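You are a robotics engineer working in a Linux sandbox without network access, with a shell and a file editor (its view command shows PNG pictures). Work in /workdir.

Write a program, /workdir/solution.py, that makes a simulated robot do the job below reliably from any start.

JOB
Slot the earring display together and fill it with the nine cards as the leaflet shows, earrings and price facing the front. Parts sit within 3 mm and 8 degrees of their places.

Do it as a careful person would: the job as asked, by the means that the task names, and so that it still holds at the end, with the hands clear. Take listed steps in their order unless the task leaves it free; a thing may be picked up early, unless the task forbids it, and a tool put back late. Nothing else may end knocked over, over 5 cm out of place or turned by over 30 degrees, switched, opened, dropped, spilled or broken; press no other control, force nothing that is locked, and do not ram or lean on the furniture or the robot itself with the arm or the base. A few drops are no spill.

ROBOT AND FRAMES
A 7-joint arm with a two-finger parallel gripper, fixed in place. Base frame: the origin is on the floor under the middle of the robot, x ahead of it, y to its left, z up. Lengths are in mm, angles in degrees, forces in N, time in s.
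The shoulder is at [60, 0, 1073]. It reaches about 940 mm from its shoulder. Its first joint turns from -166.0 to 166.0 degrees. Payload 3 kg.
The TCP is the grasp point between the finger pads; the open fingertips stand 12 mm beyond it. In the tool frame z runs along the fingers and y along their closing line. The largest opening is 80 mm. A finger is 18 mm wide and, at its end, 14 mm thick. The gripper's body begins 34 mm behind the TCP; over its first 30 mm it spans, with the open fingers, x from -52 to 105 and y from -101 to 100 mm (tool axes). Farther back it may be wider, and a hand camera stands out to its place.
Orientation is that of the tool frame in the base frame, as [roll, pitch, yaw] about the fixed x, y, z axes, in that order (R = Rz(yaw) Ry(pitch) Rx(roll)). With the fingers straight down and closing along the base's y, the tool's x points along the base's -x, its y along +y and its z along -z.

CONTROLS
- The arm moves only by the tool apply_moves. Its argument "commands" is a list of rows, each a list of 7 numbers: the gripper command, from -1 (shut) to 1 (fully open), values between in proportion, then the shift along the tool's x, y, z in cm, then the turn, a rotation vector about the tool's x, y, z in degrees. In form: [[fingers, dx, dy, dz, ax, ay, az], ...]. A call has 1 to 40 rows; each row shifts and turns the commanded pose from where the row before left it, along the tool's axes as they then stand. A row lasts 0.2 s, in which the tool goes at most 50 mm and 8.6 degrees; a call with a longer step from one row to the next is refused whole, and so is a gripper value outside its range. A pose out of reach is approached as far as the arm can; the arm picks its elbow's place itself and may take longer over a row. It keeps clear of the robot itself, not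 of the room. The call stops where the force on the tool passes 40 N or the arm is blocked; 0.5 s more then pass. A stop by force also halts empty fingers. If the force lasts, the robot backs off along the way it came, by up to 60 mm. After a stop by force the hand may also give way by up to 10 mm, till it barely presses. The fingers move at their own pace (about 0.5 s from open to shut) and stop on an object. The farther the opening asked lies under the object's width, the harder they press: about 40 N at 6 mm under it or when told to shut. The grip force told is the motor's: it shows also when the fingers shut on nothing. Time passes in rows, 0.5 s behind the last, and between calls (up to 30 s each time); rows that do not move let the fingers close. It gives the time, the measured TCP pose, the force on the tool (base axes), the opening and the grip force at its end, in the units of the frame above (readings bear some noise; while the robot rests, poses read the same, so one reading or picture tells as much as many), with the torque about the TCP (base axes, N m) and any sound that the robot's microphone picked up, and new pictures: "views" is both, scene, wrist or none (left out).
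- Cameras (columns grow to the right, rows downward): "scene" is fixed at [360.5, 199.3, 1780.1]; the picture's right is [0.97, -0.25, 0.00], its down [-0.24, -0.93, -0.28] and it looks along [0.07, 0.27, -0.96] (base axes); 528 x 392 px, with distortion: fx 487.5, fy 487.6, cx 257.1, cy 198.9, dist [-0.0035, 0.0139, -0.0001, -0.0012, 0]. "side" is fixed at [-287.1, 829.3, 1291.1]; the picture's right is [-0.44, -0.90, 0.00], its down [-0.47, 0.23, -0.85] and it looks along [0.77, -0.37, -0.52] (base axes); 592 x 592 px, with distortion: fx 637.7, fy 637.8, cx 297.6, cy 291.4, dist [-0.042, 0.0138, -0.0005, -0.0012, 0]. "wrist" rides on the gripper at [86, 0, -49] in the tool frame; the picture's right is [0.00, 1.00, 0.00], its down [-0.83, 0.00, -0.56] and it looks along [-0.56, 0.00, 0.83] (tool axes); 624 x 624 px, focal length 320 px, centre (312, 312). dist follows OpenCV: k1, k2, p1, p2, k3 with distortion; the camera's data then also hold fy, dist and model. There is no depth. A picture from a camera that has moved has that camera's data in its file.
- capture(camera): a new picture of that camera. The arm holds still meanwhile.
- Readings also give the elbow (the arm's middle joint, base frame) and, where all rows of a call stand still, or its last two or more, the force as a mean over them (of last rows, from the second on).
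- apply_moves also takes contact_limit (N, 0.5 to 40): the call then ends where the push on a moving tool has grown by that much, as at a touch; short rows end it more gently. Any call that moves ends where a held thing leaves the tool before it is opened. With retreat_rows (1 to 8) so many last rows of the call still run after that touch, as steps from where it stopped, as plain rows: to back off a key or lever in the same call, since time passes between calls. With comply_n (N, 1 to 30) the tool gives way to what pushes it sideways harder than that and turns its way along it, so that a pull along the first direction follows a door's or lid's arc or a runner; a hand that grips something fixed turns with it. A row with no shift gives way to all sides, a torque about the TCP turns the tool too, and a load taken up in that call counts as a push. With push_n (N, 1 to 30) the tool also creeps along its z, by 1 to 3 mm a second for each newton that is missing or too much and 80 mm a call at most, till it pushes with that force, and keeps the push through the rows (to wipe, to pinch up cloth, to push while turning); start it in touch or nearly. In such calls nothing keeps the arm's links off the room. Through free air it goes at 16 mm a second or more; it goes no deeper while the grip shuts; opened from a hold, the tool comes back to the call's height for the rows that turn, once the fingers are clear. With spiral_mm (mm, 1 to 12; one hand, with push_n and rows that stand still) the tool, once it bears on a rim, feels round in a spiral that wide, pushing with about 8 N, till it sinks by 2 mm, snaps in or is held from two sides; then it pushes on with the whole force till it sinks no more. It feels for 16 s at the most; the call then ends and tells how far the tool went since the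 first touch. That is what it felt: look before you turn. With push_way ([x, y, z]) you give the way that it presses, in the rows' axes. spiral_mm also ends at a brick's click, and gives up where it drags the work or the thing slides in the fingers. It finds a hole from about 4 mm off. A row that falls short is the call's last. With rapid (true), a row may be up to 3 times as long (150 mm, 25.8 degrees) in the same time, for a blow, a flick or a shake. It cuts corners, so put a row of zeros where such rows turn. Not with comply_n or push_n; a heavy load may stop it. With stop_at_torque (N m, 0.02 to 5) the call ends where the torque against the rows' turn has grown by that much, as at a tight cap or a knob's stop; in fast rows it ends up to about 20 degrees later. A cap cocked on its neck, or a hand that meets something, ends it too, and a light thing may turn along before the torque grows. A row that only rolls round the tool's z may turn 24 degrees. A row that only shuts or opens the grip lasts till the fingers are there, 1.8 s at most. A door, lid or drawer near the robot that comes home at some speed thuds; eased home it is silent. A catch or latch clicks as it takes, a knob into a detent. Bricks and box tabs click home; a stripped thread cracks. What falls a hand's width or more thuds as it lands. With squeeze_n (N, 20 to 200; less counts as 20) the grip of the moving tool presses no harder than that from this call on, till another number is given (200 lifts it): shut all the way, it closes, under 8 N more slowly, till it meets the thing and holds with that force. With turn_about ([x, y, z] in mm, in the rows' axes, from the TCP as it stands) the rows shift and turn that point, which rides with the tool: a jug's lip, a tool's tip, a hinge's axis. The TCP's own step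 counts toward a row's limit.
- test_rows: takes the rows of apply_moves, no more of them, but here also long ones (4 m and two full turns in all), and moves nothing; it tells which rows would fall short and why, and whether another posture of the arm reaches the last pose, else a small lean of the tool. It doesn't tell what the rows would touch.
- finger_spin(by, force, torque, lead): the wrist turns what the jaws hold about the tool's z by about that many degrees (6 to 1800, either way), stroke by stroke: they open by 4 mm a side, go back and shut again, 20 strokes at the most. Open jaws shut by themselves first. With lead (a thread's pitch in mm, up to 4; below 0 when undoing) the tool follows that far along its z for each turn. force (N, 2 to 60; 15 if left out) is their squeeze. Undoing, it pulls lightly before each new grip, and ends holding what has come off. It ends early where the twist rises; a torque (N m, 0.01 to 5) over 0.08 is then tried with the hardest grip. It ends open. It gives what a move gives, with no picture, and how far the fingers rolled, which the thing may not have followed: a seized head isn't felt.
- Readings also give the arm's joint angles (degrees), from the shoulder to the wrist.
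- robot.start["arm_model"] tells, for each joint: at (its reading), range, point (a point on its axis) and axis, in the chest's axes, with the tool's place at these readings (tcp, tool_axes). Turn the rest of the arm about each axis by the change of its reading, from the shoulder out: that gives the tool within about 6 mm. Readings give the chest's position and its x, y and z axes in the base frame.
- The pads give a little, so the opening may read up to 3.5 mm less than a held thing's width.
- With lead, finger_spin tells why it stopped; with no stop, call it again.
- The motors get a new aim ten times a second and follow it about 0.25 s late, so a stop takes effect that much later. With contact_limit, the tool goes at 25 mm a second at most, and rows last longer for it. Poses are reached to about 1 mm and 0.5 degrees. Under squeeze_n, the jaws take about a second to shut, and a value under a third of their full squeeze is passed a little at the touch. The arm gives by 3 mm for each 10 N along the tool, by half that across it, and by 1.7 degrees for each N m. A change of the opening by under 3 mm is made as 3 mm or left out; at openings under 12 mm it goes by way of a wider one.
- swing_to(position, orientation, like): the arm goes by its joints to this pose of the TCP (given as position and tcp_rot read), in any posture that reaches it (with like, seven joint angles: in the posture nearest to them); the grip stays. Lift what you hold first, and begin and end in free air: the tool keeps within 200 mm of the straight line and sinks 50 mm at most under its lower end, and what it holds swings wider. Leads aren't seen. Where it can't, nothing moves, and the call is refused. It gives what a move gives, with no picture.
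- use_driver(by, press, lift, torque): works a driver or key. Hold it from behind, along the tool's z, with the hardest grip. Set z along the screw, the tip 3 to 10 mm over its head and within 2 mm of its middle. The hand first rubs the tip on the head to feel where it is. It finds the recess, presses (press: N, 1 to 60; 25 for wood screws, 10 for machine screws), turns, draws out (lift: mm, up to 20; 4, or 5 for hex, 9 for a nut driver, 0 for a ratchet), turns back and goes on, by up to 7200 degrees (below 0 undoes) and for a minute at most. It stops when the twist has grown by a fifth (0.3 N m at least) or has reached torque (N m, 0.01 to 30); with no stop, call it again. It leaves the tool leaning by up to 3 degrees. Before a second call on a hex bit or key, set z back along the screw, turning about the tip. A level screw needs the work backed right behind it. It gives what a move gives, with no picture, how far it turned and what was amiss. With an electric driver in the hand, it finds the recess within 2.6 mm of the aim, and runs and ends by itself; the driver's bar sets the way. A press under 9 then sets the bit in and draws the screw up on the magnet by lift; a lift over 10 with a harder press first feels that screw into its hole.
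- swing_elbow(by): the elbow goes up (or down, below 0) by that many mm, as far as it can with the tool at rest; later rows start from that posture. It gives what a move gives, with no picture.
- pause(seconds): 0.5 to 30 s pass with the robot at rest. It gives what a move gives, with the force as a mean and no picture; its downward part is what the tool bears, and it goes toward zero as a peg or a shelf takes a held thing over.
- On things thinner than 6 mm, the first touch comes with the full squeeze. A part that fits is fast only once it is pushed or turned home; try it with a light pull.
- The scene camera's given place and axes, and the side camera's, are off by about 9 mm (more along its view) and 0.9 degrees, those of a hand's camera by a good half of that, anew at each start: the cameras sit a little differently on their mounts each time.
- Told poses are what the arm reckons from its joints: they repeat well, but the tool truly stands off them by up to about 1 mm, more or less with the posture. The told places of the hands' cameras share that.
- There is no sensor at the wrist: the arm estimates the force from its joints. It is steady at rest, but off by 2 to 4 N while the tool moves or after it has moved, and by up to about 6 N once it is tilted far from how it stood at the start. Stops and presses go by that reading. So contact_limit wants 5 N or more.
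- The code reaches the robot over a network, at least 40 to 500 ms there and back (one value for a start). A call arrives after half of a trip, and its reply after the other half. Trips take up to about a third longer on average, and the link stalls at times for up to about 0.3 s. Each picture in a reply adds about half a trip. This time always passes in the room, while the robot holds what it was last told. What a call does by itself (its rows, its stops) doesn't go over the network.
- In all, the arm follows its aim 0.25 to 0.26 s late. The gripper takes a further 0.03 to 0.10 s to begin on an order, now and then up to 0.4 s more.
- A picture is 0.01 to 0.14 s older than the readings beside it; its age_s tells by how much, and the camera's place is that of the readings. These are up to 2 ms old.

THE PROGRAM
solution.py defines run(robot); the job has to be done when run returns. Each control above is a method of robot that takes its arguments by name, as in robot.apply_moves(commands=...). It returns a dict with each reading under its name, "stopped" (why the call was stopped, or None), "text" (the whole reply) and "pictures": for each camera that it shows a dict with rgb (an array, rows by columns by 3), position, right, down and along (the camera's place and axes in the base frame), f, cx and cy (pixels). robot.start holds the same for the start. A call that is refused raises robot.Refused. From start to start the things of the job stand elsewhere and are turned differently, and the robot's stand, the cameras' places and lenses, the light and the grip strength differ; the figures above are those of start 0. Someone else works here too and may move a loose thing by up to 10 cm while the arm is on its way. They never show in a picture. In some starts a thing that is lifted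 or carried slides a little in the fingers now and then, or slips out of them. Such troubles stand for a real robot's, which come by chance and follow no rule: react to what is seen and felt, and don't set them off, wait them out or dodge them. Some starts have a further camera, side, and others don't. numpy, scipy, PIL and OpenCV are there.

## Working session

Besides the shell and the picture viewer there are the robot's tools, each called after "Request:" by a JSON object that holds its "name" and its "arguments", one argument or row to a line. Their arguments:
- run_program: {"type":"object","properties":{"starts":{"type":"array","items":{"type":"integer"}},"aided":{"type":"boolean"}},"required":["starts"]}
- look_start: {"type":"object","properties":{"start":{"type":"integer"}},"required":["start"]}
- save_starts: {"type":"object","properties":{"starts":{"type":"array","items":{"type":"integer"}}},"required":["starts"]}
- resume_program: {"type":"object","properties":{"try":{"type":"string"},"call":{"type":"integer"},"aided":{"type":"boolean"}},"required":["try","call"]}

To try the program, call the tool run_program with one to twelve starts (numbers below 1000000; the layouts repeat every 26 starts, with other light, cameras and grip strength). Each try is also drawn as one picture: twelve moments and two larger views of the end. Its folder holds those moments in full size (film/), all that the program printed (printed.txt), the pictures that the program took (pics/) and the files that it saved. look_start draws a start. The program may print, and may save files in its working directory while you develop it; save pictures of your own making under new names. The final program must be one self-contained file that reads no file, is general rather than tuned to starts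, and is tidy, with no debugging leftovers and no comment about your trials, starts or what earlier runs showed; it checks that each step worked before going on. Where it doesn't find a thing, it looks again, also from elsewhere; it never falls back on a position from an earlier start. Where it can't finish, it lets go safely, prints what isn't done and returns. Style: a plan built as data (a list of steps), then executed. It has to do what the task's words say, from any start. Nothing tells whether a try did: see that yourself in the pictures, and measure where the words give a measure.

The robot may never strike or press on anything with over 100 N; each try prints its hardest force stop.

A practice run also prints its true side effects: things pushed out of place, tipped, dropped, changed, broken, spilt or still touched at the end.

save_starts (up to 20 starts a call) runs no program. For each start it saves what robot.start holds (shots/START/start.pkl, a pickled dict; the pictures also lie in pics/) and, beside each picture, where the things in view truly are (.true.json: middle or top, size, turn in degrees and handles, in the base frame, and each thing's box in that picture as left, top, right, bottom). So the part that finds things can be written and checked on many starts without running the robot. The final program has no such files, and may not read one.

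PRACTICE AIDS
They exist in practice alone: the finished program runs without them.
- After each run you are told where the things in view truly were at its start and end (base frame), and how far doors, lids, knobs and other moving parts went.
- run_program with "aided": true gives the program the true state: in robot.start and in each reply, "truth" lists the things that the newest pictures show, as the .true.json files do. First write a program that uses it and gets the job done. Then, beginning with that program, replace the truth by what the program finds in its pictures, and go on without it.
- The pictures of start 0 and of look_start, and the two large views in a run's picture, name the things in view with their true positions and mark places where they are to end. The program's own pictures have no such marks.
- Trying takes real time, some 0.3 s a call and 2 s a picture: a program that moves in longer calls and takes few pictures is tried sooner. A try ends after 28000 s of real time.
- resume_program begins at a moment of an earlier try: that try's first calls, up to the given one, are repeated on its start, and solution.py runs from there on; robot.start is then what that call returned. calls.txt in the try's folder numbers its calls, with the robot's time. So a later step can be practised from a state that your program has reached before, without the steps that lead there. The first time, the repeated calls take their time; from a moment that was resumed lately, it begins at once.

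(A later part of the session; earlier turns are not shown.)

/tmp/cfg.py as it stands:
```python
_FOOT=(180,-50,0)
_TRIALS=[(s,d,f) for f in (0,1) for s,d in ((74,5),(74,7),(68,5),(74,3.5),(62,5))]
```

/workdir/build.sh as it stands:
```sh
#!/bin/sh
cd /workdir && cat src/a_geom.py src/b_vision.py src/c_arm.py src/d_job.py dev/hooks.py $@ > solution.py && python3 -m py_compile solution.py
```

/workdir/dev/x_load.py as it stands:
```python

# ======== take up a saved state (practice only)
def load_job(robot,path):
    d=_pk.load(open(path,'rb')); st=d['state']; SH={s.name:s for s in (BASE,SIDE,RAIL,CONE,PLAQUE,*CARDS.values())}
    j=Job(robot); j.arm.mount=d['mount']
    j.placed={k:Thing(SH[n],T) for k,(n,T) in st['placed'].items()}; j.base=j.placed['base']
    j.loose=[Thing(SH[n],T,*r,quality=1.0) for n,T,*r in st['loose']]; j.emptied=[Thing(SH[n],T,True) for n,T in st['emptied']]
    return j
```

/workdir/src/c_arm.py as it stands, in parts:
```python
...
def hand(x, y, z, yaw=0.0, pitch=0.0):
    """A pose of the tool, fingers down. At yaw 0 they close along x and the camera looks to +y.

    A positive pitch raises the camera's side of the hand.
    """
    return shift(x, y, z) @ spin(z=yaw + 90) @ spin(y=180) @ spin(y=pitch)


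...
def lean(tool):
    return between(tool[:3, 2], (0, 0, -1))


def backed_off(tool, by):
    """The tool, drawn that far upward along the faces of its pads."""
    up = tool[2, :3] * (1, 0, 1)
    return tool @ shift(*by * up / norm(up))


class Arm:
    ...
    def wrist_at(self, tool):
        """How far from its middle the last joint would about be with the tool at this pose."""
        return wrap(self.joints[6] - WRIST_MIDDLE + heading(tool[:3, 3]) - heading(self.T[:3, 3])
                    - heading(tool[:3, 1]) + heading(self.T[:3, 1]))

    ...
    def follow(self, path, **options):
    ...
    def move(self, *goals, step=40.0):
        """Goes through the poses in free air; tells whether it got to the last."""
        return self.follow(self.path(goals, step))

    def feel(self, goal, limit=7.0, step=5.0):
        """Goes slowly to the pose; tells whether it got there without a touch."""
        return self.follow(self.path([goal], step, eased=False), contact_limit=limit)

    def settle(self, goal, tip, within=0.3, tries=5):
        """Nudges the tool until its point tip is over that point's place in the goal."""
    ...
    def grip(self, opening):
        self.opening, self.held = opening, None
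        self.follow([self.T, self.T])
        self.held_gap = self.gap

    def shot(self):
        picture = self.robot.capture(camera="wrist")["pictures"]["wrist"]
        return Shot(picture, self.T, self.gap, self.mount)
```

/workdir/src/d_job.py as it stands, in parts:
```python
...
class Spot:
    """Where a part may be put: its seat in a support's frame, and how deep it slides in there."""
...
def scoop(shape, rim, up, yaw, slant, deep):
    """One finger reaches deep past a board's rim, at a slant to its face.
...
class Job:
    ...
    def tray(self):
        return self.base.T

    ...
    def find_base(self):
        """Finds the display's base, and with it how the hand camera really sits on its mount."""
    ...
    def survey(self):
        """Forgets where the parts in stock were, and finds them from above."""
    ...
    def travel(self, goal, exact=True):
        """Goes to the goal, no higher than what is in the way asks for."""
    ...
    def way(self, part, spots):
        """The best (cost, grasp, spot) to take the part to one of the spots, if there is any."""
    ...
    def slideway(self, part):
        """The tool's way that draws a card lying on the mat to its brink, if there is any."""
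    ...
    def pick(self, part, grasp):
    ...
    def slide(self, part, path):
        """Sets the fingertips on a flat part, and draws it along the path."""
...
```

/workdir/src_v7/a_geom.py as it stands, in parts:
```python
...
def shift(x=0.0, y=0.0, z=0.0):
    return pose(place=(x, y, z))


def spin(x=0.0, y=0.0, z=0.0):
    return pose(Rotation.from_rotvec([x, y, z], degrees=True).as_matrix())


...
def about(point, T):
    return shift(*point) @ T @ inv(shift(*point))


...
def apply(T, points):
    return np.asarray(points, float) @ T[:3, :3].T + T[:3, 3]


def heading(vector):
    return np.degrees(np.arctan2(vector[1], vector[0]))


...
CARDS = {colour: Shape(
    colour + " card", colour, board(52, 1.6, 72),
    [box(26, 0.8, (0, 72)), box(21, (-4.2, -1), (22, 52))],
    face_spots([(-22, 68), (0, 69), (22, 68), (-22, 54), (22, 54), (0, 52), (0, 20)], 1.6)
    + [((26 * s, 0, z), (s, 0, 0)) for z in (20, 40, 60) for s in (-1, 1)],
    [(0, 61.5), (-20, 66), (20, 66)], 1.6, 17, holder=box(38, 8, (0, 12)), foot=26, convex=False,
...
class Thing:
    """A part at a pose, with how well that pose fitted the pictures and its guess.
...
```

Request:
{"name": "run_program", "arguments": {
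  "starts": [0],
  "aided": true
}}

```text
start 0: the program ran to its end; ended at 926 s after 332 calls; force stops 0; side effects: none; picture: runs/039_start0/film.png
truly, at the start (base frame, mm): stepped side middle [289.0, 720.0, 805.0], turned -135.0 degrees; stepped side middle [320.0, 752.0, 805.0], turned -135.0 degrees; slotted rail middle [192.0, 619.0, 769.0], turned -44.0 degrees; pink display card middle [582.0, 343.0, 795.0], turned -45.0 degrees; teal display card middle [636.0, 289.0, 795.0], turned -45.0 degrees; black display card middle [689.0, 236.0, 795.0], turned -45.0 degrees; slotted rail middle [223.0, 651.0, 769.0], turned -46.0 degrees; teal display card middle [671.0, 325.0, 795.0], turned -45.0 degrees; black display card middle [725.0, 271.0, 795.0], turned -45.0 degrees; pink display card middle [618.0, 378.0, 795.0], turned -45.0 degrees; slotted rail middle [255.0, 682.0, 769.0], turned -45.0 degrees; black display card middle [760.0, 307.0, 795.0], turned -45.0 degrees; pink display card middle [653.0, 414.0, 795.0], turned -45.0 degrees; teal display card middle [707.0, 360.0, 795.0], turned -45.0 degrees; price plaque middle [603.0, 257.0, 776.0], turned -45.0 degrees; ring cone middle [448.0, 322.0, 784.0], turned 126.0 degrees
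truly, at the end (base frame, mm): stepped side middle [288.0, 720.0, 805.0], turned -135.0 degrees; stepped side middle [320.0, 752.0, 805.0], turned -135.0 degrees; slotted rail middle [192.0, 619.0, 769.0], turned -44.0 degrees; pink display card middle [582.0, 342.0, 795.0], turned -45.0 degrees; teal display card middle [635.0, 289.0, 795.0], turned -45.0 degrees; black display card middle [489.0, 278.0, 762.0], turned -44.0 degrees; slotted rail middle [223.0, 651.0, 769.0], turned -46.0 degrees; teal display card middle [671.0, 324.0, 795.0], turned -45.0 degrees; black display card middle [724.0, 271.0, 795.0], turned -45.0 degrees; pink display card middle [617.0, 378.0, 795.0], turned -45.0 degrees; slotted rail middle [255.0, 682.0, 769.0], turned -45.0 degrees; black display card middle [759.0, 306.0, 795.0], turned -45.0 degrees; pink display card middle [652.0, 413.0, 795.0], turned -45.0 degrees; teal display card middle [706.0, 359.0, 795.0], turned -45.0 degrees; price plaque middle [603.0, 257.0, 776.0], turned -45.0 degrees; ring cone middle [448.0, 322.0, 784.0], turned 126.0 degrees
0 sl74 d5 (180 -90 fd -0) slide (180 -119 fd 0) x3 the fingers missed the black card [] []
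1 sl74 d7 (180 -117 fd 0) x3 the fingers missed the black card [] []
2 sl68 d5 (180 -113 fd 1) slide (179 -121 fd 0) no way
3 sl74 d3.5 (179 -121 fd 0) x3 the fingers missed the black card [] []
4 sl62 d5 (178 -120 fd -0) no way
5 sl74 d5 (178 -120 fd -0) x3 the fingers missed the black card [] []
6 sl74 d7 (179 -118 fd 1) x3 the fingers missed the black card [] []
7 sl68 d5 (179 -116 fd 1) slide (179 -121 fd 0) no way
8 sl74 d3.5 (179 -122 fd 0) x3 the fingers missed the black card [] []
9 sl62 d5 (179 -121 fd 1) no way
```

```bash
cd /workdir && grep -n -E 'grasp|grip' runs/039_start0/log.txt | sed -n 3,6p | cut -c1-120; cat > /tmp/x3.py <<'E'

def run(robot):
    job=load_job(robot,'/workdir/runs/039_start0/'+_PK); arm=job.arm; B=inv(job.tray)
    def card():
        r=robot.capture(camera='wrist'); t=min((t for t in r['truth'] if 'black' in t['name']),key=lambda t:norm(t['centre']-arm.T[:3,3])); return apply(B,t['centre']).round(1),t['tilt']
    T=arm.T; print(apply(B,T[:3,3]),lean(T),arm.gap,card())
    for y,z in _P:
        arm.follow([arm.T,job.tray@shift(0,y,z)@B@T],contact_limit=8.0); print(y,z,(apply(B,arm.T[:3,3])-apply(B,T[:3,3])).round(1),card(),arm.stopped)
        if (y,z)==_P[1]: arm.shot()
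E
```

```text
34:[s25 c68] grasp (3.0 9.9 60.1) (-0.0 -1.0 -0.3) 16.08 31.87 35.00
36:[s28 c80] grip 0.00 (0.8 -57.0 -44.4) (0.4 -0.5 -0.3)
41:[s35 c98] grasp (3.0 8.9 56.2) (0.0 -1.0 -0.3) 16.19 38.84 29.29
43:[s38 c110] grip 0.00 (0.9 53.9 -45.6) (-0.5 0.5 -0.4)
```

```bash
cd /workdir && sed -n '75,80p' runs/039_start0/calls.txt; printf "_PK='s028.pkl'\n_P=[(2,0),(4,2),(4,5),(5,10),(7,15),(10,22),(14,30),(20,40)]\n" > /tmp/cfg.py; ./build.sh dev/x_load.py /tmp/x3.py /tmp/cfg.py
```

```text
75 210.6 s apply_moves
76 211.6 s apply_moves
77 212.8 s apply_moves
78 216.6 s apply_moves
79 217.5 s apply_moves
80 218.5 s apply_moves
```

Request:
{"name": "resume_program", "arguments": {
  "try": "039_start0",
  "call": 77,
  "aided": true
}}

```text
start 0: the program ran to its end; ended at 221 s after 18 calls; force stops 0; side effects: none; picture: runs/040_start0/film.png
truly, at the start (base frame, mm): stepped side middle [289.0, 720.0, 805.0], turned -135.0 degrees; stepped side middle [320.0, 752.0, 805.0], turned -135.0 degrees; slotted rail middle [192.0, 619.0, 769.0], turned -44.0 degrees; pink display card middle [582.0, 343.0, 795.0], turned -45.0 degrees; teal display card middle [636.0, 289.0, 795.0], turned -45.0 degrees; black display card middle [689.0, 236.0, 795.0], turned -45.0 degrees; slotted rail middle [223.0, 651.0, 769.0], turned -46.0 degrees; teal display card middle [671.0, 325.0, 795.0], turned -45.0 degrees; black display card middle [725.0, 271.0, 795.0], turned -45.0 degrees; pink display card middle [618.0, 378.0, 795.0], turned -45.0 degrees; slotted rail middle [255.0, 682.0, 769.0], turned -45.0 degrees; black display card middle [760.0, 307.0, 795.0], turned -45.0 degrees; pink display card middle [653.0, 414.0, 795.0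], turned -45.0 degrees; teal display card middle [707.0, 360.0, 795.0], turned -45.0 degrees; price plaque middle [603.0, 257.0, 776.0], turned -45.0 degrees; ring cone middle [448.0, 322.0, 784.0], turned 126.0 degrees
truly, at the end (base frame, mm): stepped side middle [288.0, 720.0, 805.0], turned -135.0 degrees; stepped side middle [320.0, 752.0, 805.0], turned -135.0 degrees; slotted rail middle [192.0, 619.0, 769.0], turned -44.0 degrees; pink display card middle [582.0, 343.0, 795.0], turned -45.0 degrees; teal display card middle [636.0, 289.0, 795.0], turned -45.0 degrees; black display card middle [494.0, 283.0, 762.0], turned -45.0 degrees; slotted rail middle [223.0, 651.0, 769.0], turned -46.0 degrees; teal display card middle [671.0, 324.0, 795.0], turned -45.0 degrees; black display card middle [724.0, 271.0, 795.0], turned -45.0 degrees; pink display card middle [618.0, 378.0, 795.0], turned -45.0 degrees; slotted rail middle [255.0, 682.0, 769.0], turned -45.0 degrees; black display card middle [760.0, 306.0, 795.0], turned -45.0 degrees; pink display card middle [653.0, 413.0, 795.0], turned -45.0 degrees; teal display card middle [706.0, 360.0, 795.0], turned -45.0 degrees; price plaque middle [603.0, 257.0, 776.0], turned -45.0 degrees; ring cone middle [448.0, 322.0, 784.0], turned 126.0 degrees
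[ 182.67419027 -143.0103682    14.02206965] 16.402668336825744 31.7 (array([ 180.3, -118.8,    3.4]), 90)
2 0 [ 0.9  2.1 -0.4] (array([ 180.3, -118.8,    3.4]), 90) None
4 2 [-0.6  4.3  2.1] (array([ 179.6, -116.7,    3.4]), 88) None
4 5 [0.1 3.  4.6] (array([ 179.6, -116.7,    3.4]), 90) None
5 10 [ 0.3  5.5 10.6] (array([ 179.6, -113.9,    3.4]), 90) None
7 15 [-0.1  7.3 14.8] (array([ 179.6, -113.9,    3.4]), 90) None
10 22 [ 0.  10.3 21.9] (array([ 179.6, -113.9,    3.4]), 90) None
14 30 [-0.5 13.4 30.1] (array([ 179.6, -113.9,    3.4]), 90) None
20 40 [ 0.2 19.9 40.1] (array([ 179.6, -113.9,    3.4]), 90) None
```

```bash
cd /workdir && cat > /tmp/x3.py <<'E'

def run(robot):
    job=load_job(robot,'/workdir/runs/039_start0/s028.pkl'); arm=job.arm; B=inv(job.tray); shape=CARDS['black']; job.loose=[t for t in job.loose if not t.astray]
    def card():
        r=robot.capture(camera='wrist'); t=min((t for t in r['truth'] if 'black' in t['name']),key=lambda t:norm(t['centre']-arm.T[:3,3])); return apply(B,t['centre']).round(1),t['tilt'],t['yaw']
    yaw0=heading(job.tray[:3,0]); arm.move(shift(z=30)@arm.T)
    def part():
        c,tilt,yaw=card(); a=(yaw-yaw0+45)%90-45
        return Thing(shape,job.tray@shift(c[0],c[1],4.2)@spin(z=a)@spin(x=90)@shift(z=-36),astray=True)
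    for slant,deep,ratio,upto in _V:
        p=part()
        if apply(B,p.middle)[1]>-116:
            job.loose.append(p); job.slide(p,job.slideway(p)); p=part()
        g=min((scoop(shape,shift(0,0,72),1,yaw,slant,deep) for yaw in (90,270)),key=lambda g:abs(arm.wrist_at(p.T@g.T)))
        tool=p.T@g.T; arm.opening=g.opening; arm.move(backed_off(tool,20)); arm.settle(backed_off(tool,10),np.zeros(3),0.6); arm.feel(tool); c0=card()[0]; out=[]
        def at(h): return job.tray@shift(0,1.5+72-np.sqrt(72**2-h*h)+ratio*min(h,upto),h)@B@tool
        for hs in ((0,3,6,9,12),(16,20,24,28),(34,40,46,52,58)):
            ok=arm.follow([arm.T]+[at(h) for h in hs],contact_limit=8.0); c,t,_=card(); out.append((hs[-1],90-t,round(c[1]-c0[1],1))+(() if ok else ('stop',)))
            if t>88: break
        print(slant,deep,ratio,upto,'y0',c0[1],str(out).replace('np.float64',''),flush=True)
        if t<=88: arm.follow([arm.T]+[job.tray@shift(0,72-np.sqrt(72**2-h*h)+ratio*upto-3,h)@B@tool for h in (50,40,30,20)]+[job.tray@shift(0,-4,14)@B@tool],contact_limit=8.0)
        arm.move(job.tray@shift(0,-4,0)@B@arm.T,shift(z=35)@job.tray@shift(0,-4,0)@B@arm.T)
E
echo "_V=[(74,7,1,12),(74,7,0.5,12),(74,5,1.5,12),(68,3.5,1,12),(68,3.5,0.4,12),(62,3,0.5,12),(74,7,0.5,58)]" > /tmp/cfg.py; ./build.sh dev/x_load.py /tmp/x3.py /tmp/cfg.py
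```

```text
(no output)
```

Request:
{"name": "resume_program", "arguments": {
  "try": "039_start0",
  "call": 77,
  "aided": true
}}

```text
start 0: the program ran to its end; ended at 372 s after 123 calls; force stops 4, the hardest at 58 N; side effects: none; picture: runs/041_start0/film.png
truly, at the start (base frame, mm): stepped side middle [289.0, 720.0, 805.0], turned -135.0 degrees; stepped side middle [320.0, 752.0, 805.0], turned -135.0 degrees; slotted rail middle [192.0, 619.0, 769.0], turned -44.0 degrees; pink display card middle [582.0, 343.0, 795.0], turned -45.0 degrees; teal display card middle [636.0, 289.0, 795.0], turned -45.0 degrees; black display card middle [689.0, 236.0, 795.0], turned -45.0 degrees; slotted rail middle [223.0, 651.0, 769.0], turned -46.0 degrees; teal display card middle [671.0, 325.0, 795.0], turned -45.0 degrees; black display card middle [725.0, 271.0, 795.0], turned -45.0 degrees; pink display card middle [618.0, 378.0, 795.0], turned -45.0 degrees; slotted rail middle [255.0, 682.0, 769.0], turned -45.0 degrees; black display card middle [760.0, 307.0, 795.0], turned -45.0 degrees; pink display card middle [653.0, 414.0, 795.0], turned -45.0 degrees; teal display card middle [707.0, 360.0, 795.0], turned -45.0 degrees; price plaque middle [603.0, 257.0, 776.0], turned -45.0 degrees; ring cone middle [448.0, 322.0, 784.0], turned 126.0 degrees
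truly, at the end (base frame, mm): stepped side middle [289.0, 720.0, 805.0], turned -135.0 degrees; stepped side middle [320.0, 752.0, 805.0], turned -135.0 degrees; slotted rail middle [192.0, 619.0, 769.0], turned -44.0 degrees; pink display card middle [582.0, 342.0, 795.0], turned -45.0 degrees; teal display card middle [635.0, 289.0, 795.0], turned -45.0 degrees; black display card middle [511.0, 296.0, 762.0], turned -45.0 degrees; slotted rail middle [223.0, 651.0, 769.0], turned -46.0 degrees; teal display card middle [671.0, 324.0, 795.0], turned -45.0 degrees; black display card middle [724.0, 271.0, 795.0], turned -45.0 degrees; pink display card middle [617.0, 378.0, 795.0], turned -45.0 degrees; slotted rail middle [255.0, 682.0, 769.0], turned -45.0 degrees; black display card middle [759.0, 306.0, 795.0], turned -45.0 degrees; pink display card middle [652.0, 413.0, 795.0], turned -45.0 degrees; teal display card middle [706.0, 359.0, 795.0], turned -45.0 degrees; price plaque middle [603.0, 257.0, 776.0], turned -45.0 degrees; ring cone middle [448.0, 322.0, 784.0], turned 126.0 degrees
74 7 1 12 y0 -118.8 [(12, 9, (13.4)), (28, 0, (14.8))]
74 7 0.5 12 y0 -117.4 [(12, 10, (5.6)), (28, 0, (9.9))]
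74 5 1.5 12 y0 -107.5 [(12, 9, (19.8)), (28, 0, (21.2))]
68 3.5 1 12 y0 -86.3 [(12, 0, (0.0), 'stop')]
68 3.5 0.4 12 y0 -120.2 [(12, 10, (6.3)), (28, 0, (7.0))]
62 3 0.5 12 y0 -113.2 [(12, 11, (7.8)), (28, 0, (7.8))]
74 7 0.5 58 y0 -105.4 [(12, 10, (7.1)), (28, 0, (12.7))]
```

```bash
cd /workdir && grep -E 'slid|reply' runs/041_start0/log.txt | cut -c1-150; grep -B1 'limit at' runs/041_start0/replies.txt | sed -E 's/joint angles.*chest axes: [^|]*//; s/\| tcp_rot[^|]*//; s/ft_torque[^|]*\|//' | cut -c1-150
```

```text
[s0 c9] slide (181.0 -104.0 17.0) (181.0 -125.0 17.0) (-0.0 0.0 1.1)
[s0 c14] slid (-4.4 0.2 -0.7) (5.1 6.0 8.4)
[s0 c25] slide (180.3 -107.5 17.0) (180.3 -125.0 17.0) (-0.0 0.0 0.1)
[s0 c30]    reply: in row 4: the force on the tool passed its limit at 58 N (the  gap 19.80 F (-1.4 -1.8 4.2)
[s0 c30] slid (-14.0 0.1 -0.9) (-1.4 -1.8 4.2)
[s0 c39] slide (180.3 -86.3 17.0) (180.3 -125.0 17.0) (-0.0 0.0 0.1)
[s0 c44]    reply: in row 3: the force on the tool passed its limit at 40 N (the  gap 19.70 F (0.4 0.9 0.0)
[s0 c44] slid (-39.1 -0.1 -1.2) (0.4 0.9 0.0)
[s0 c52] slide (180.3 -86.3 17.0) (180.3 -125.0 17.0) (-0.0 0.0 0.1)
[s0 c57] slid (-3.7 0.4 -0.8) (3.6 5.0 8.9)
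[s0 c65] slide (180.3 -113.2 17.0) (180.3 -125.0 17.0) (-0.0 0.0 0.1)
[s0 c70]    reply: in row 5: the force on the tool passed its limit at 48 N (the  gap 19.70 F (-3.0 -1.0 5.5)
[s0 c70] slid (-7.9 0.4 -1.0) (-3.0 -1.0 5.5)
[s0 c78] slide (181.0 -105.4 17.0) (181.0 -125.0 17.0) (-0.0 0.0 0.1)
[s0 c83]    reply: in row 4: the force on the tool passed its limit at 49 N (the  gap 19.70 F (0.3 0.0 0.3)
[s0 c83] slid (-17.1 -0.6 -1.0) (0.3 0.0 0.3)
c29 t: 259.2 | position: [498.4, 287.1, 776.5] | wrist_force: [-3.2, -3.0, 10.2] | mean force: [-2.82, -2.59, 8.51] |  finger_gap: 19.7 | grasp_force:
c30 t: 260.5 | position: [496.5, 284.6, 776.5] | wrist_force: [-1.4, -1.8, 4.2] |  finger_gap: 19.8 | grasp_force: 0.5 | | stops so far: 1, the hardes
--
c43 t: 283.9 | position: [514.3, 302.3, 776.5] | wrist_force: [-2.3, -2.3, 9.4] | mean force: [-2.23, -2.26, 8.87] |  finger_gap: 19.7 | grasp_force: 
c44 t: 284.9 | position: [514.3, 302.2, 776.8] | wrist_force: [0.4, 0.9, 0.0] |  finger_gap: 19.7 | grasp_force: 0.1 | | stops so far: 2, the hardest 
--
c69 t: 332.4 | position: [495.0, 283.2, 776.5] | wrist_force: [-3.0, -1.6, 10.3] | mean force: [-2.38, -1.28, 8.67] |  finger_gap: 19.7 | grasp_force:
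c70 t: 333.9 | position: [492.0, 280.5, 776.6] | wrist_force: [-3.0, -1.0, 5.5] |  finger_gap: 19.7 | grasp_force: 0.1 | | stops so far: 3, the hardes
--
c82 t: 357.4 | position: [501.8, 287.1, 776.5] | wrist_force: [-3.0, -3.2, 8.1] | mean force: [-3.04, -3.11, 8.41] |  finger_gap: 19.7 | grasp_force: 
c83 t: 358.7 | position: [499.6, 285.8, 776.6] | wrist_force: [0.3, 0.0, 0.3] |  finger_gap: 19.7 | grasp_force: 0.0 | | stops so far: 4, the hardest 
```

```bash
cd /workdir && cat > /tmp/x3.py <<'E'

def run(robot):
    job=load_job(robot,'/workdir/runs/039_start0/s028.pkl'); arm=job.arm; B=inv(job.tray); tray=job.tray; shape=CARDS['black']; job.loose=[t for t in job.loose if not t.astray]
    def card():
        r=robot.capture(camera='wrist'); t=min((t for t in r['truth'] if 'black' in t['name']),key=lambda t:norm(t['centre']-arm.T[:3,3])); return apply(B,t['centre']).round(1),t['tilt'],(t['yaw']-heading(tray[:3,0])+45)%90-45
    arm.move(shift(z=30)@arm.T); face=0; hard=[]
    def stop():
        if arm.stopped and 'limit at' in arm.stopped: hard.append(arm.stopped.split('limit at ')[1][:3])
    def push(goal):
        c,_,a=card(); arm.opening=20; T=tray@shift(c[0],c[1],0)@spin(z=a)@hand(0,36+9+5,12)
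        arm.move(shift(z=25)@arm.T,shift(z=25)@T); arm.feel(shift(z=-3)@T,5.0,2.0); z=arm.T[2,3]-T[2,3]+0.3
        arm.follow(arm.path([shift(z=z)@T,tray@hand(c[0],goal+36+9,12+z)],4.0,False),contact_limit=12.0); stop(); arm.move(tray@shift(0,3,0)@B@arm.T,tray@shift(0,3,30)@B@arm.T)
        c2,_,a2=card(); return 'push %.0f>%.1f (%.0f>%.0f)'%(c[1],c2[1],a,a2)
    for slant,deep,sq,pre,n,opt,nxt in _V:
        hard.clear(); tag=''
        if card()[0][1]>-113: tag=push(-118)
        c,_,a=card(); up=1-2*face
        p=Thing(shape,tray@shift(c[0],c[1],0.8 if face else 4.2)@spin(z=a)@spin(x=90)@spin(z=180*face)@shift(z=-36),astray=True)
        rim=shift(0,0,72); t=1.6
        def tool(k,yaw):
            left=slant*(1-k); gap=(t+deep*np.sin(np.radians(left)))/np.cos(np.radians(left))
            return p.T@rim@about((0,0,-72),spin(x=-up*slant*k))@shift(0,-up*t/2,k*slant/12)@spin(x=-up*left)@hand(0,up*(gap/2+2.5*(1-k)),12-deep,yaw),gap
        yaw=min((90,270),key=lambda y:abs(arm.wrist_at(tool(0,y)[0]))); T,gap=tool(0,yaw)
        arm.opening=gap+8; arm.move(shift(z=20)@arm.T,backed_off(T,25)); arm.settle(backed_off(T,10),np.zeros(3),0.6); arm.feel(T); arm.feel(shift(z=-3.5)@T,5.0,1.0); off=shift(*(arm.T-T)[:3,3])
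        arm.opening=0; t0=arm.reply['t']
        path=[arm.T]+[tray@shift(0.8*(i%2==0),0,0)@B@arm.T for i in range(pre)]+[off@tool(k,yaw)[0] for k in (np.arange(1,n+1)/n)**1.5]
        arm.follow(path,squeeze_n=sq,**opt); stop(); dt=arm.reply['t']-t0; g=arm.gap
        arm.follow([arm.T,arm.T],squeeze_n=200); arm.move(shift(z=20)@arm.T,step=10); c2,tilt,_=card(); z=apply(inv(arm.T),apply(tray,c2))[2]
        print(tag,(slant,deep,sq,pre,n,*opt.values(),face),'gap',g,arm.gap,'depth %.1f'%(48-z) if arm.gap>.05 else 'MISS %.0f'%(c2[1]-c[1]),'%.1fs'%dt,hard,flush=True)
        if arm.gap>.05:
            held=shift(z=z-36)@inv(hand(0,0,0,90)); held=shift(z=z)@inv(rim@hand(0,0,-36,yaw)); face=nxt
            T=tray@shift(180,-55,0)@spin(x=20)@spin(z=180*face); job.travel(shift(z=15)@T@inv(held)); arm.feel(shift(z=-8)@T@inv(held),step=3.0); arm.grip(30); arm.move(shift(z=40)@arm.T)
E
cat > /tmp/cfg.py <<'E'
CL={'contact_limit':25.0}
_V=[(74,d,sq,3,n,o,0) for sq,n,o in ((20,10,{}),(20,10,CL),(20,6,{}),(200,10,{}),(200,10,CL)) for d in (5,7,5,7)]
E
./build.sh dev/x_load.py /tmp/x3.py /tmp/cfg.py
```

```text
(no output)
```

Request:
{"name": "resume_program", "arguments": {
  "try": "039_start0",
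  "call": 77,
  "aided": true
}}

```text
start 0: the program ran to its end; ended at 732 s after 370 calls; force stops 14, the hardest at 59 N; side effects: none; picture: runs/042_start0/film.png
truly, at the start (base frame, mm): stepped side middle [289.0, 720.0, 805.0], turned -135.0 degrees; stepped side middle [320.0, 752.0, 805.0], turned -135.0 degrees; slotted rail middle [192.0, 619.0, 769.0], turned -44.0 degrees; pink display card middle [582.0, 343.0, 795.0], turned -45.0 degrees; teal display card middle [636.0, 289.0, 795.0], turned -45.0 degrees; black display card middle [689.0, 236.0, 795.0], turned -45.0 degrees; slotted rail middle [223.0, 651.0, 769.0], turned -46.0 degrees; teal display card middle [671.0, 325.0, 795.0], turned -45.0 degrees; black display card middle [725.0, 271.0, 795.0], turned -45.0 degrees; pink display card middle [618.0, 378.0, 795.0], turned -45.0 degrees; slotted rail middle [255.0, 682.0, 769.0], turned -45.0 degrees; black display card middle [760.0, 307.0, 795.0], turned -45.0 degrees; pink display card middle [653.0, 414.0, 795.0], turned -45.0 degrees; teal display card middle [707.0, 360.0, 795.0], turned -45.0 degrees; price plaque middle [603.0, 257.0, 776.0], turned -45.0 degrees; ring cone middle [448.0, 322.0, 784.0], turned 126.0 degrees
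truly, at the end (base frame, mm): stepped side middle [297.0, 724.0, 805.0], turned -132.0 degrees; stepped side middle [327.0, 758.0, 805.0], turned -132.0 degrees; slotted rail middle [206.0, 618.0, 769.0], turned -41.0 degrees; pink display card middle [616.0, 367.0, 795.0], turned -42.0 degrees; teal display card middle [672.0, 318.0, 795.0], turned -42.0 degrees; black display card middle [574.0, 345.0, 762.0], turned -42.0 degrees; slotted rail middle [236.0, 651.0, 769.0], turned -43.0 degrees; teal display card middle [703.0, 353.0, 795.0], turned -42.0 degrees; black display card middle [758.0, 302.0, 795.0], turned -42.0 degrees; pink display card middle [647.0, 404.0, 795.0], turned -42.0 degrees; slotted rail middle [266.0, 685.0, 769.0], turned -42.0 degrees; black display card middle [792.0, 340.0, 795.0], turned -42.0 degrees; pink display card middle [680.0, 441.0, 795.0], turned -42.0 degrees; teal display card middle [736.0, 391.0, 795.0], turned -42.0 degrees; price plaque middle [638.0, 280.0, 776.0], turned -42.0 degrees; ring cone middle [479.0, 336.0, 784.0], turned 129.0 degrees
 (74, 5, 20, 3, 10, 0) gap 0.0 0.0 MISS 11 7.4s []
push -108>-107.5 (-3>-3) (74, 7, 20, 3, 10, 0) gap 0.0 0.0 MISS 5 8.0s []
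push -103>-102.6 (-3>-3) (74, 5, 20, 3, 10, 0) gap 0.0 0.0 MISS 13 7.3s []
push -90>-111.0 (-1>-3) (74, 7, 20, 3, 10, 0) gap 0.7 0.7 depth -54.6 4.4s []
push -98>-98.3 (-3>-3) (74, 5, 20, 3, 10, 25.0, 0) gap 0.0 0.0 MISS 3 6.1s []
push -96>-95.5 (-3>-3) (74, 7, 20, 3, 10, 25.0, 0) gap 0.6 0.6 depth -54.3 6.3s []
push -93>-92.7 (-3>-3) (74, 5, 20, 3, 10, 25.0, 0) gap 0.0 0.0 MISS 4 6.1s []
push -89>-89.1 (-4>-4) (74, 7, 20, 3, 10, 25.0, 0) gap 0.3 0.3 depth -54.9 6.1s []
push -86>-84.9 (-4>-4) (74, 5, 20, 3, 6, 0) gap 0.0 0.0 MISS 4 3.3s []
push -81>-81.3 (-4>-4) (74, 7, 20, 3, 6, 0) gap 0.0 0.0 MISS 4 3.6s []
push -77>-77.1 (-4>-4) (74, 5, 20, 3, 6, 0) gap 0.0 0.0 MISS 4 3.4s []
push -74>-73.6 (-4>-4) (74, 7, 20, 3, 6, 0) gap 0.0 0.0 MISS 3 3.8s []
push -71>-70.7 (-2>-2) (74, 5, 200, 3, 10, 0) gap 0.0 0.0 MISS 6 3.4s []
push -64>-64.4 (-1>-1) (74, 7, 200, 3, 10, 0) gap 0.0 0.0 MISS 4 3.4s []
push -61>-55.9 (-1>-1) (74, 5, 200, 3, 10, 0) gap 0.0 0.0 MISS 6 3.3s []
push -50>-50.2 (-0>-0) (74, 7, 200, 3, 10, 0) gap 0.0 0.0 MISS 5 3.4s []
push -45>-42.5 (-0>1) (74, 5, 200, 3, 10, 25.0, 0) gap 0.0 0.0 MISS 6 5.1s []
push -37>-30.4 (1>2) (74, 7, 200, 3, 10, 25.0, 0) gap 0.0 0.0 MISS 5 5.0s []
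push -26>-25.5 (2>2) (74, 5, 200, 3, 10, 25.0, 0) gap 0.0 0.0 MISS 4 5.2s []
push -22>-17.0 (3>3) (74, 7, 200, 3, 10, 25.0, 0) gap 0.0 0.0 MISS 4 5.0s []
```

```bash
cd /workdir && sed -E 's/joint angles.*chest axes: [^|]*//; s/\| tcp_rot[^|]*//; s/ft_torque[^|]*\|//; s/; the commanded.*//; s/grasp_force[^|]*\|//' runs/042_start0/replies.txt | sed -n '7,22p' | cut -c1-190; grep 'limit at' runs/042_start0/log.txt | cut -c1-80 | head -5
```

```text
c7 t: 218.2 | position: [474.8, 262.3, 772.7] | wrist_force: [-0.1, 0.8, 0.0] |  finger_gap: 31.7 |  
c8 t: 219.8 | position: [473.9, 262.0, 771.9] | wrist_force: [-0.3, 0.2, 1.1] |  finger_gap: 31.7 |  | stopped in row 4: the force on the tool changed by as much as was asked
c9 t: 227.2 | position: [480.1, 267.4, 822.4] | wrist_force: [0.0, 1.3, -1.0] |  finger_gap: 0.0 |  | stopped in row 11: the held thing left the tool
c10 t: 228.0 | position: [480.2, 267.5, 822.5] | wrist_force: [0.1, 0.9, -0.4] | mean force: [0.08, 0.91, -0.53] |  finger_gap: 0.0 |  
c11 t: 229.1 | position: [479.9, 267.3, 842.2] | wrist_force: [0.6, 1.0, -1.4] |  finger_gap: 0.0 |  
c12 t: 233.8 | position: [535.2, 322.0, 795.8] | wrist_force: [-0.2, 1.0, -0.1] |  finger_gap: 20.0 |  
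c13 t: 236.1 | position: [535.5, 322.3, 785.3] | wrist_force: [-0.4, 0.3, 0.2] |  finger_gap: 20.0 |  | stopped in row 8: the force on the tool changed by as much as was asked
c14 t: 237.6 | position: [521.5, 312.3, 785.8] | wrist_force: [0.4, -1.0, -0.7] |  finger_gap: 20.0 |  
c15 t: 238.8 | position: [524.2, 313.7, 816.1] | wrist_force: [-0.2, -1.0, -0.5] |  finger_gap: 20.0 |  
c16 t: 243.2 | position: [478.3, 269.2, 795.9] | wrist_force: [0.0, -0.1, 0.1] |  finger_gap: 38.0 |  
c17 t: 243.9 | position: [479.9, 272.3, 784.4] | wrist_force: [-0.1, 0.2, 0.3] |  finger_gap: 38.0 |  
c18 t: 244.7 | position: [480.0, 272.2, 782.5] | wrist_force: [-0.1, 0.2, 0.6] |  finger_gap: 38.0 |  
c19 t: 245.5 | position: [481.1, 272.7, 781.3] | wrist_force: [0.4, 0.4, 0.4] |  finger_gap: 38.0 |  
c20 t: 246.4 | position: [483.3, 274.3, 771.5] | wrist_force: [0.2, 1.0, -0.8] |  finger_gap: 38.0 |  
c21 t: 247.8 | position: [481.8, 274.5, 770.6] | wrist_force: [-1.0, 0.4, 3.4] |  finger_gap: 38.0 |  
c22 t: 255.8 | position: [507.2, 296.9, 839.4] | wrist_force: [-0.6, -0.8, -0.2] |  finger_gap: 0.0 |  
[s0 c87]    reply: in row 20: the force on the tool passed its limit at 40 N (th
[s0 c118]    reply: in row 20: the force on the tool passed its limit at 40 N (t
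[s0 c130]    reply: in row 18: the force on the tool passed its limit at 52 N (t
[s0 c145]    reply: in row 15: the force on the tool passed its limit at 59 N (t
[s0 c157]    reply: in row 16: the force on the tool passed its limit at 52 N (t
```

```bash
cd /workdir && cat > /tmp/x3.py <<'E'

def run(robot):
    job=Job(robot); job.find_base(); job.survey(); arm=job.arm; tray=job.tray@shift(z=14); B=inv(tray); shape=CARDS['black']; hard=[]
    def card():
        r=robot.capture(camera='wrist'); t=min((t for t in r['truth'] if 'black' in t['name']),key=lambda t:norm(t['centre']-arm.T[:3,3])); return apply(B,t['centre']).round(1),t['tilt'],(t['yaw']-heading(tray[:3,0])+45)%90-45
    def stop():
        if arm.stopped: hard.append(arm.stopped[11:17]+(arm.stopped.split('limit at ')[1][:3] if 'limit at' in arm.stopped else ' left' if 'left' in arm.stopped else ' touch'))
    def tip(held,face):
        T=tray@shift(0,-15,0)@spin(x=20)@spin(z=180*face); job.travel(shift(z=15)@T@inv(held)); arm.feel(shift(z=-8)@T@inv(held),step=3.0); arm.grip(30); arm.move(shift(z=60)@arm.T)
    def push(goal):
        c,_,a=card(); arm.opening=20; T=tray@shift(c[0],c[1],0)@spin(z=a)@hand(0,36+9+5,12)
        arm.move(shift(z=25)@arm.T,shift(z=25)@T); arm.feel(shift(z=-3)@T,5.0,2.0); z=arm.T[2,3]-T[2,3]+0.4
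        arm.move(shift(z=z)@T); arm.follow(arm.path([tray@hand(c[0]*0.7,goal+36+9,12+z)],4.0,False,start=arm.T),contact_limit=12.0); stop(); arm.move(tray@shift(0,3,0)@B@arm.T,tray@shift(0,3,40)@B@arm.T)
        c2,_,a2=card(); return 'p%.0f>%.0f(%.0f)'%(c[1],c2[1],a2)
    part=min((t for t in job.loose if t.shape is shape),key=lambda t:apply(B,t.middle)[1]); job.pick(part,job.way(part,[Spot(job.base,shift(0,-15,14))])[1]); face=_V[0][-1]; tip(arm.held.T,face)
    for slant,deep,sq,n,out,upto,opt,nxt in _V:
        hard.clear(); tag=''
        for _ in range(2):
            if card()[0][1]>-59: tag+=push(-63)
        c,tilt,a=card(); up=1-2*face
        if c[1]>-58 or tilt<87 or c[2]<0: print(tag,'bad place',c,tilt,hard); return
        p=Thing(shape,tray@shift(c[0],c[1],0.8 if face else 4.2)@spin(z=a)@spin(x=90)@spin(z=180*face)@shift(z=-36),astray=True)
        rim=shift(19*face,0,72); t=1.6
        def tool(k,yaw):
            left=slant*(1-k); gap=(t+deep*np.sin(np.radians(left)))/np.cos(np.radians(left))
            return p.T@rim@about((0,0,-72),spin(x=-up*slant*k))@shift(0,-up*t/2,k*out)@spin(x=-up*left)@hand(0,up*(gap/2+2.5*(1-k)),12-deep,yaw),gap
        yaw=min((90,270),key=lambda y:abs(arm.wrist_at(tool(0,y)[0]))); T,gap=tool(0,yaw)
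        arm.opening=gap+8; arm.move(shift(z=20)@arm.T,backed_off(T,25)); arm.settle(backed_off(T,10),np.zeros(3),0.6); arm.feel(T); arm.feel(shift(z=-3.5)@T,5.0,1.0); off=shift(*(arm.T-T)[:3,3])
        arm.opening=0; t0=arm.reply['t']
        path=[arm.T]+[tray@shift(0.8*(i%2==0),0,0)@B@arm.T for i in range(2)]+[off@tool(k,yaw)[0] for k in upto*(np.arange(1,n+1)/n)**1.5]
        arm.follow(path,squeeze_n=sq,**opt); stop(); dt=arm.reply['t']-t0
        arm.follow([arm.T,arm.T],squeeze_n=200); arm.move(shift(z=30)@arm.T,step=10); stop(); c2,tilt,_=card(); z=apply(inv(arm.T),apply(tray,c2))[2]; ok=z<52
        print(tag,(slant,deep,sq,n,out,upto,*opt.values(),face),'gap',arm.gap,'depth %.1f'%(48-z) if ok else 'MISS %.0f'%(c2[1]-c[1]),'%.1fs'%dt,hard,flush=True)
        if ok: face=nxt; tip(shift(z=z)@inv(rim@hand(0,0,-36,yaw)),face)
E
cat > /tmp/cfg.py <<'E'
CL={'contact_limit':25.0}
_V=[(74,d,sq,10,out,0.85,o,0) for sq,out,o in ((20,0,{}),(20,0,CL),(20,-4,CL),(200,0,CL),(200,0,{}),(30,-2,CL)) for d in (5,7,7)]
E
./build.sh /tmp/x3.py /tmp/cfg.py
```

```text
(no output)
```

Request:
{"name": "run_program", "arguments": {
  "starts": [0],
  "aided": true
}}

```text
start 0: the program ran to its end; ended at 689 s after 408 calls; force stops 3, the hardest at 90 N; side effects: none; picture: runs/043_start0/film.png
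truly, at the start (base frame, mm): stepped side middle [289.0, 720.0, 805.0], turned -135.0 degrees; stepped side middle [320.0, 752.0, 805.0], turned -135.0 degrees; slotted rail middle [192.0, 619.0, 769.0], turned -44.0 degrees; pink display card middle [582.0, 343.0, 795.0], turned -45.0 degrees; teal display card middle [636.0, 289.0, 795.0], turned -45.0 degrees; black display card middle [689.0, 236.0, 795.0], turned -45.0 degrees; slotted rail middle [223.0, 651.0, 769.0], turned -46.0 degrees; teal display card middle [671.0, 325.0, 795.0], turned -45.0 degrees; black display card middle [725.0, 271.0, 795.0], turned -45.0 degrees; pink display card middle [618.0, 378.0, 795.0], turned -45.0 degrees; slotted rail middle [255.0, 682.0, 769.0], turned -45.0 degrees; black display card middle [760.0, 307.0, 795.0], turned -45.0 degrees; pink display card middle [653.0, 414.0, 795.0], turned -45.0 degrees; teal display card middle [707.0, 360.0, 795.0], turned -45.0 degrees; price plaque middle [603.0, 257.0, 776.0], turned -45.0 degrees; ring cone middle [448.0, 322.0, 784.0], turned 126.0 degrees
truly, at the end (base frame, mm): stepped side middle [289.0, 720.0, 805.0], turned -135.0 degrees; stepped side middle [321.0, 752.0, 805.0], turned -135.0 degrees; slotted rail middle [192.0, 619.0, 769.0], turned -44.0 degrees; pink display card middle [582.0, 343.0, 795.0], turned -45.0 degrees; teal display card middle [636.0, 289.0, 795.0], turned -45.0 degrees; black display card middle [431.0, 473.0, 776.0], turned -45.0 degrees; slotted rail middle [224.0, 651.0, 769.0], turned -46.0 degrees; teal display card middle [671.0, 325.0, 795.0], turned -45.0 degrees; black display card middle [725.0, 271.0, 795.0], turned -45.0 degrees; pink display card middle [618.0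, 378.0, 795.0], turned -45.0 degrees; slotted rail middle [256.0, 683.0, 769.0], turned -45.0 degrees; black display card middle [760.0, 307.0, 795.0], turned -45.0 degrees; pink display card middle [653.0, 413.0, 795.0], turned -45.0 degrees; teal display card middle [707.0, 360.0, 795.0], turned -45.0 degrees; price plaque middle [604.0, 257.0, 776.0], turned -45.0 degrees; ring cone middle [448.0, 322.0, 784.0], turned 126.0 degrees
p-46>-63(-0) (74, 5, 20, 10, 0, 0.85, 0) gap 0.0 MISS 38 7.6s ['row 12 left']
p-25>-63(-0) (74, 7, 20, 10, 0, 0.85, 0) gap 0.0 MISS 47 7.7s ['row 12 left']
p-16>-63(-0) (74, 7, 20, 10, 0, 0.85, 0) gap 0.0 MISS 16 7.3s ['row 11 left']
p-48>-63(-0) (74, 5, 20, 10, 0, 0.85, 25.0, 0) gap 0.0 MISS 36 8.0s ['row 11 left']
p-27>-63(-0) (74, 7, 20, 10, 0, 0.85, 25.0, 0) gap 0.0 MISS 39 7.9s ['row 11 left']
p-24>-64(-0) (74, 7, 20, 10, 0, 0.85, 25.0, 0) gap 0.0 MISS 37 8.1s ['row 11 left']
p-27>-63(-0) (74, 5, 20, 10, -4, 0.85, 25.0, 0) gap 0.0 MISS 42 8.2s ['row 11 left']
p-21>-63(-0) (74, 7, 20, 10, -4, 0.85, 25.0, 0) gap 0.4 depth 6.4 8.7s ['row 2:90 ']
p-43>-63(-0) (74, 7, 20, 10, -4, 0.85, 25.0, 0) gap 0.0 MISS 38 8.1s ['row 11 left']
p-25>-63(-0) (74, 5, 200, 10, 0, 0.85, 25.0, 0) gap 0.0 MISS 18 6.5s ['row 5: touch']
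p-45>-63(-0) (74, 7, 200, 10, 0, 0.85, 25.0, 0) gap 0.6 depth 11.3 8.0s ['row 1088 ']
p-39>-63(-0) (74, 7, 200, 10, 0, 0.85, 25.0, 0) gap 0.0 MISS 45 7.9s ['row 11 left']
p-18>-63(-0) (74, 5, 200, 10, 0, 0.85, 0) gap 0.0 MISS 54 7.5s ['row 12 left']
p-10>-63(-0) (74, 7, 200, 10, 0, 0.85, 0) gap 0.6 depth 11.2 7.9s ['row 1240 ']
p-41>-63(-0) (74, 7, 200, 10, 0, 0.85, 0) gap 0.0 MISS 47 7.6s ['row 12 left']
p-16>-64(-0) (74, 5, 30, 10, -2, 0.85, 25.0, 0) gap 0.0 MISS 38 7.9s ['row 11 left']
p-26>-64(-0) (74, 7, 30, 10, -2, 0.85, 25.0, 0) gap 0.2 depth 4.9 8.7s []
p-40>-63(-0) (74, 7, 30, 10, -2, 0.85, 25.0, 0) gap 0.0 MISS 40 8.1s ['row 11 left']
```

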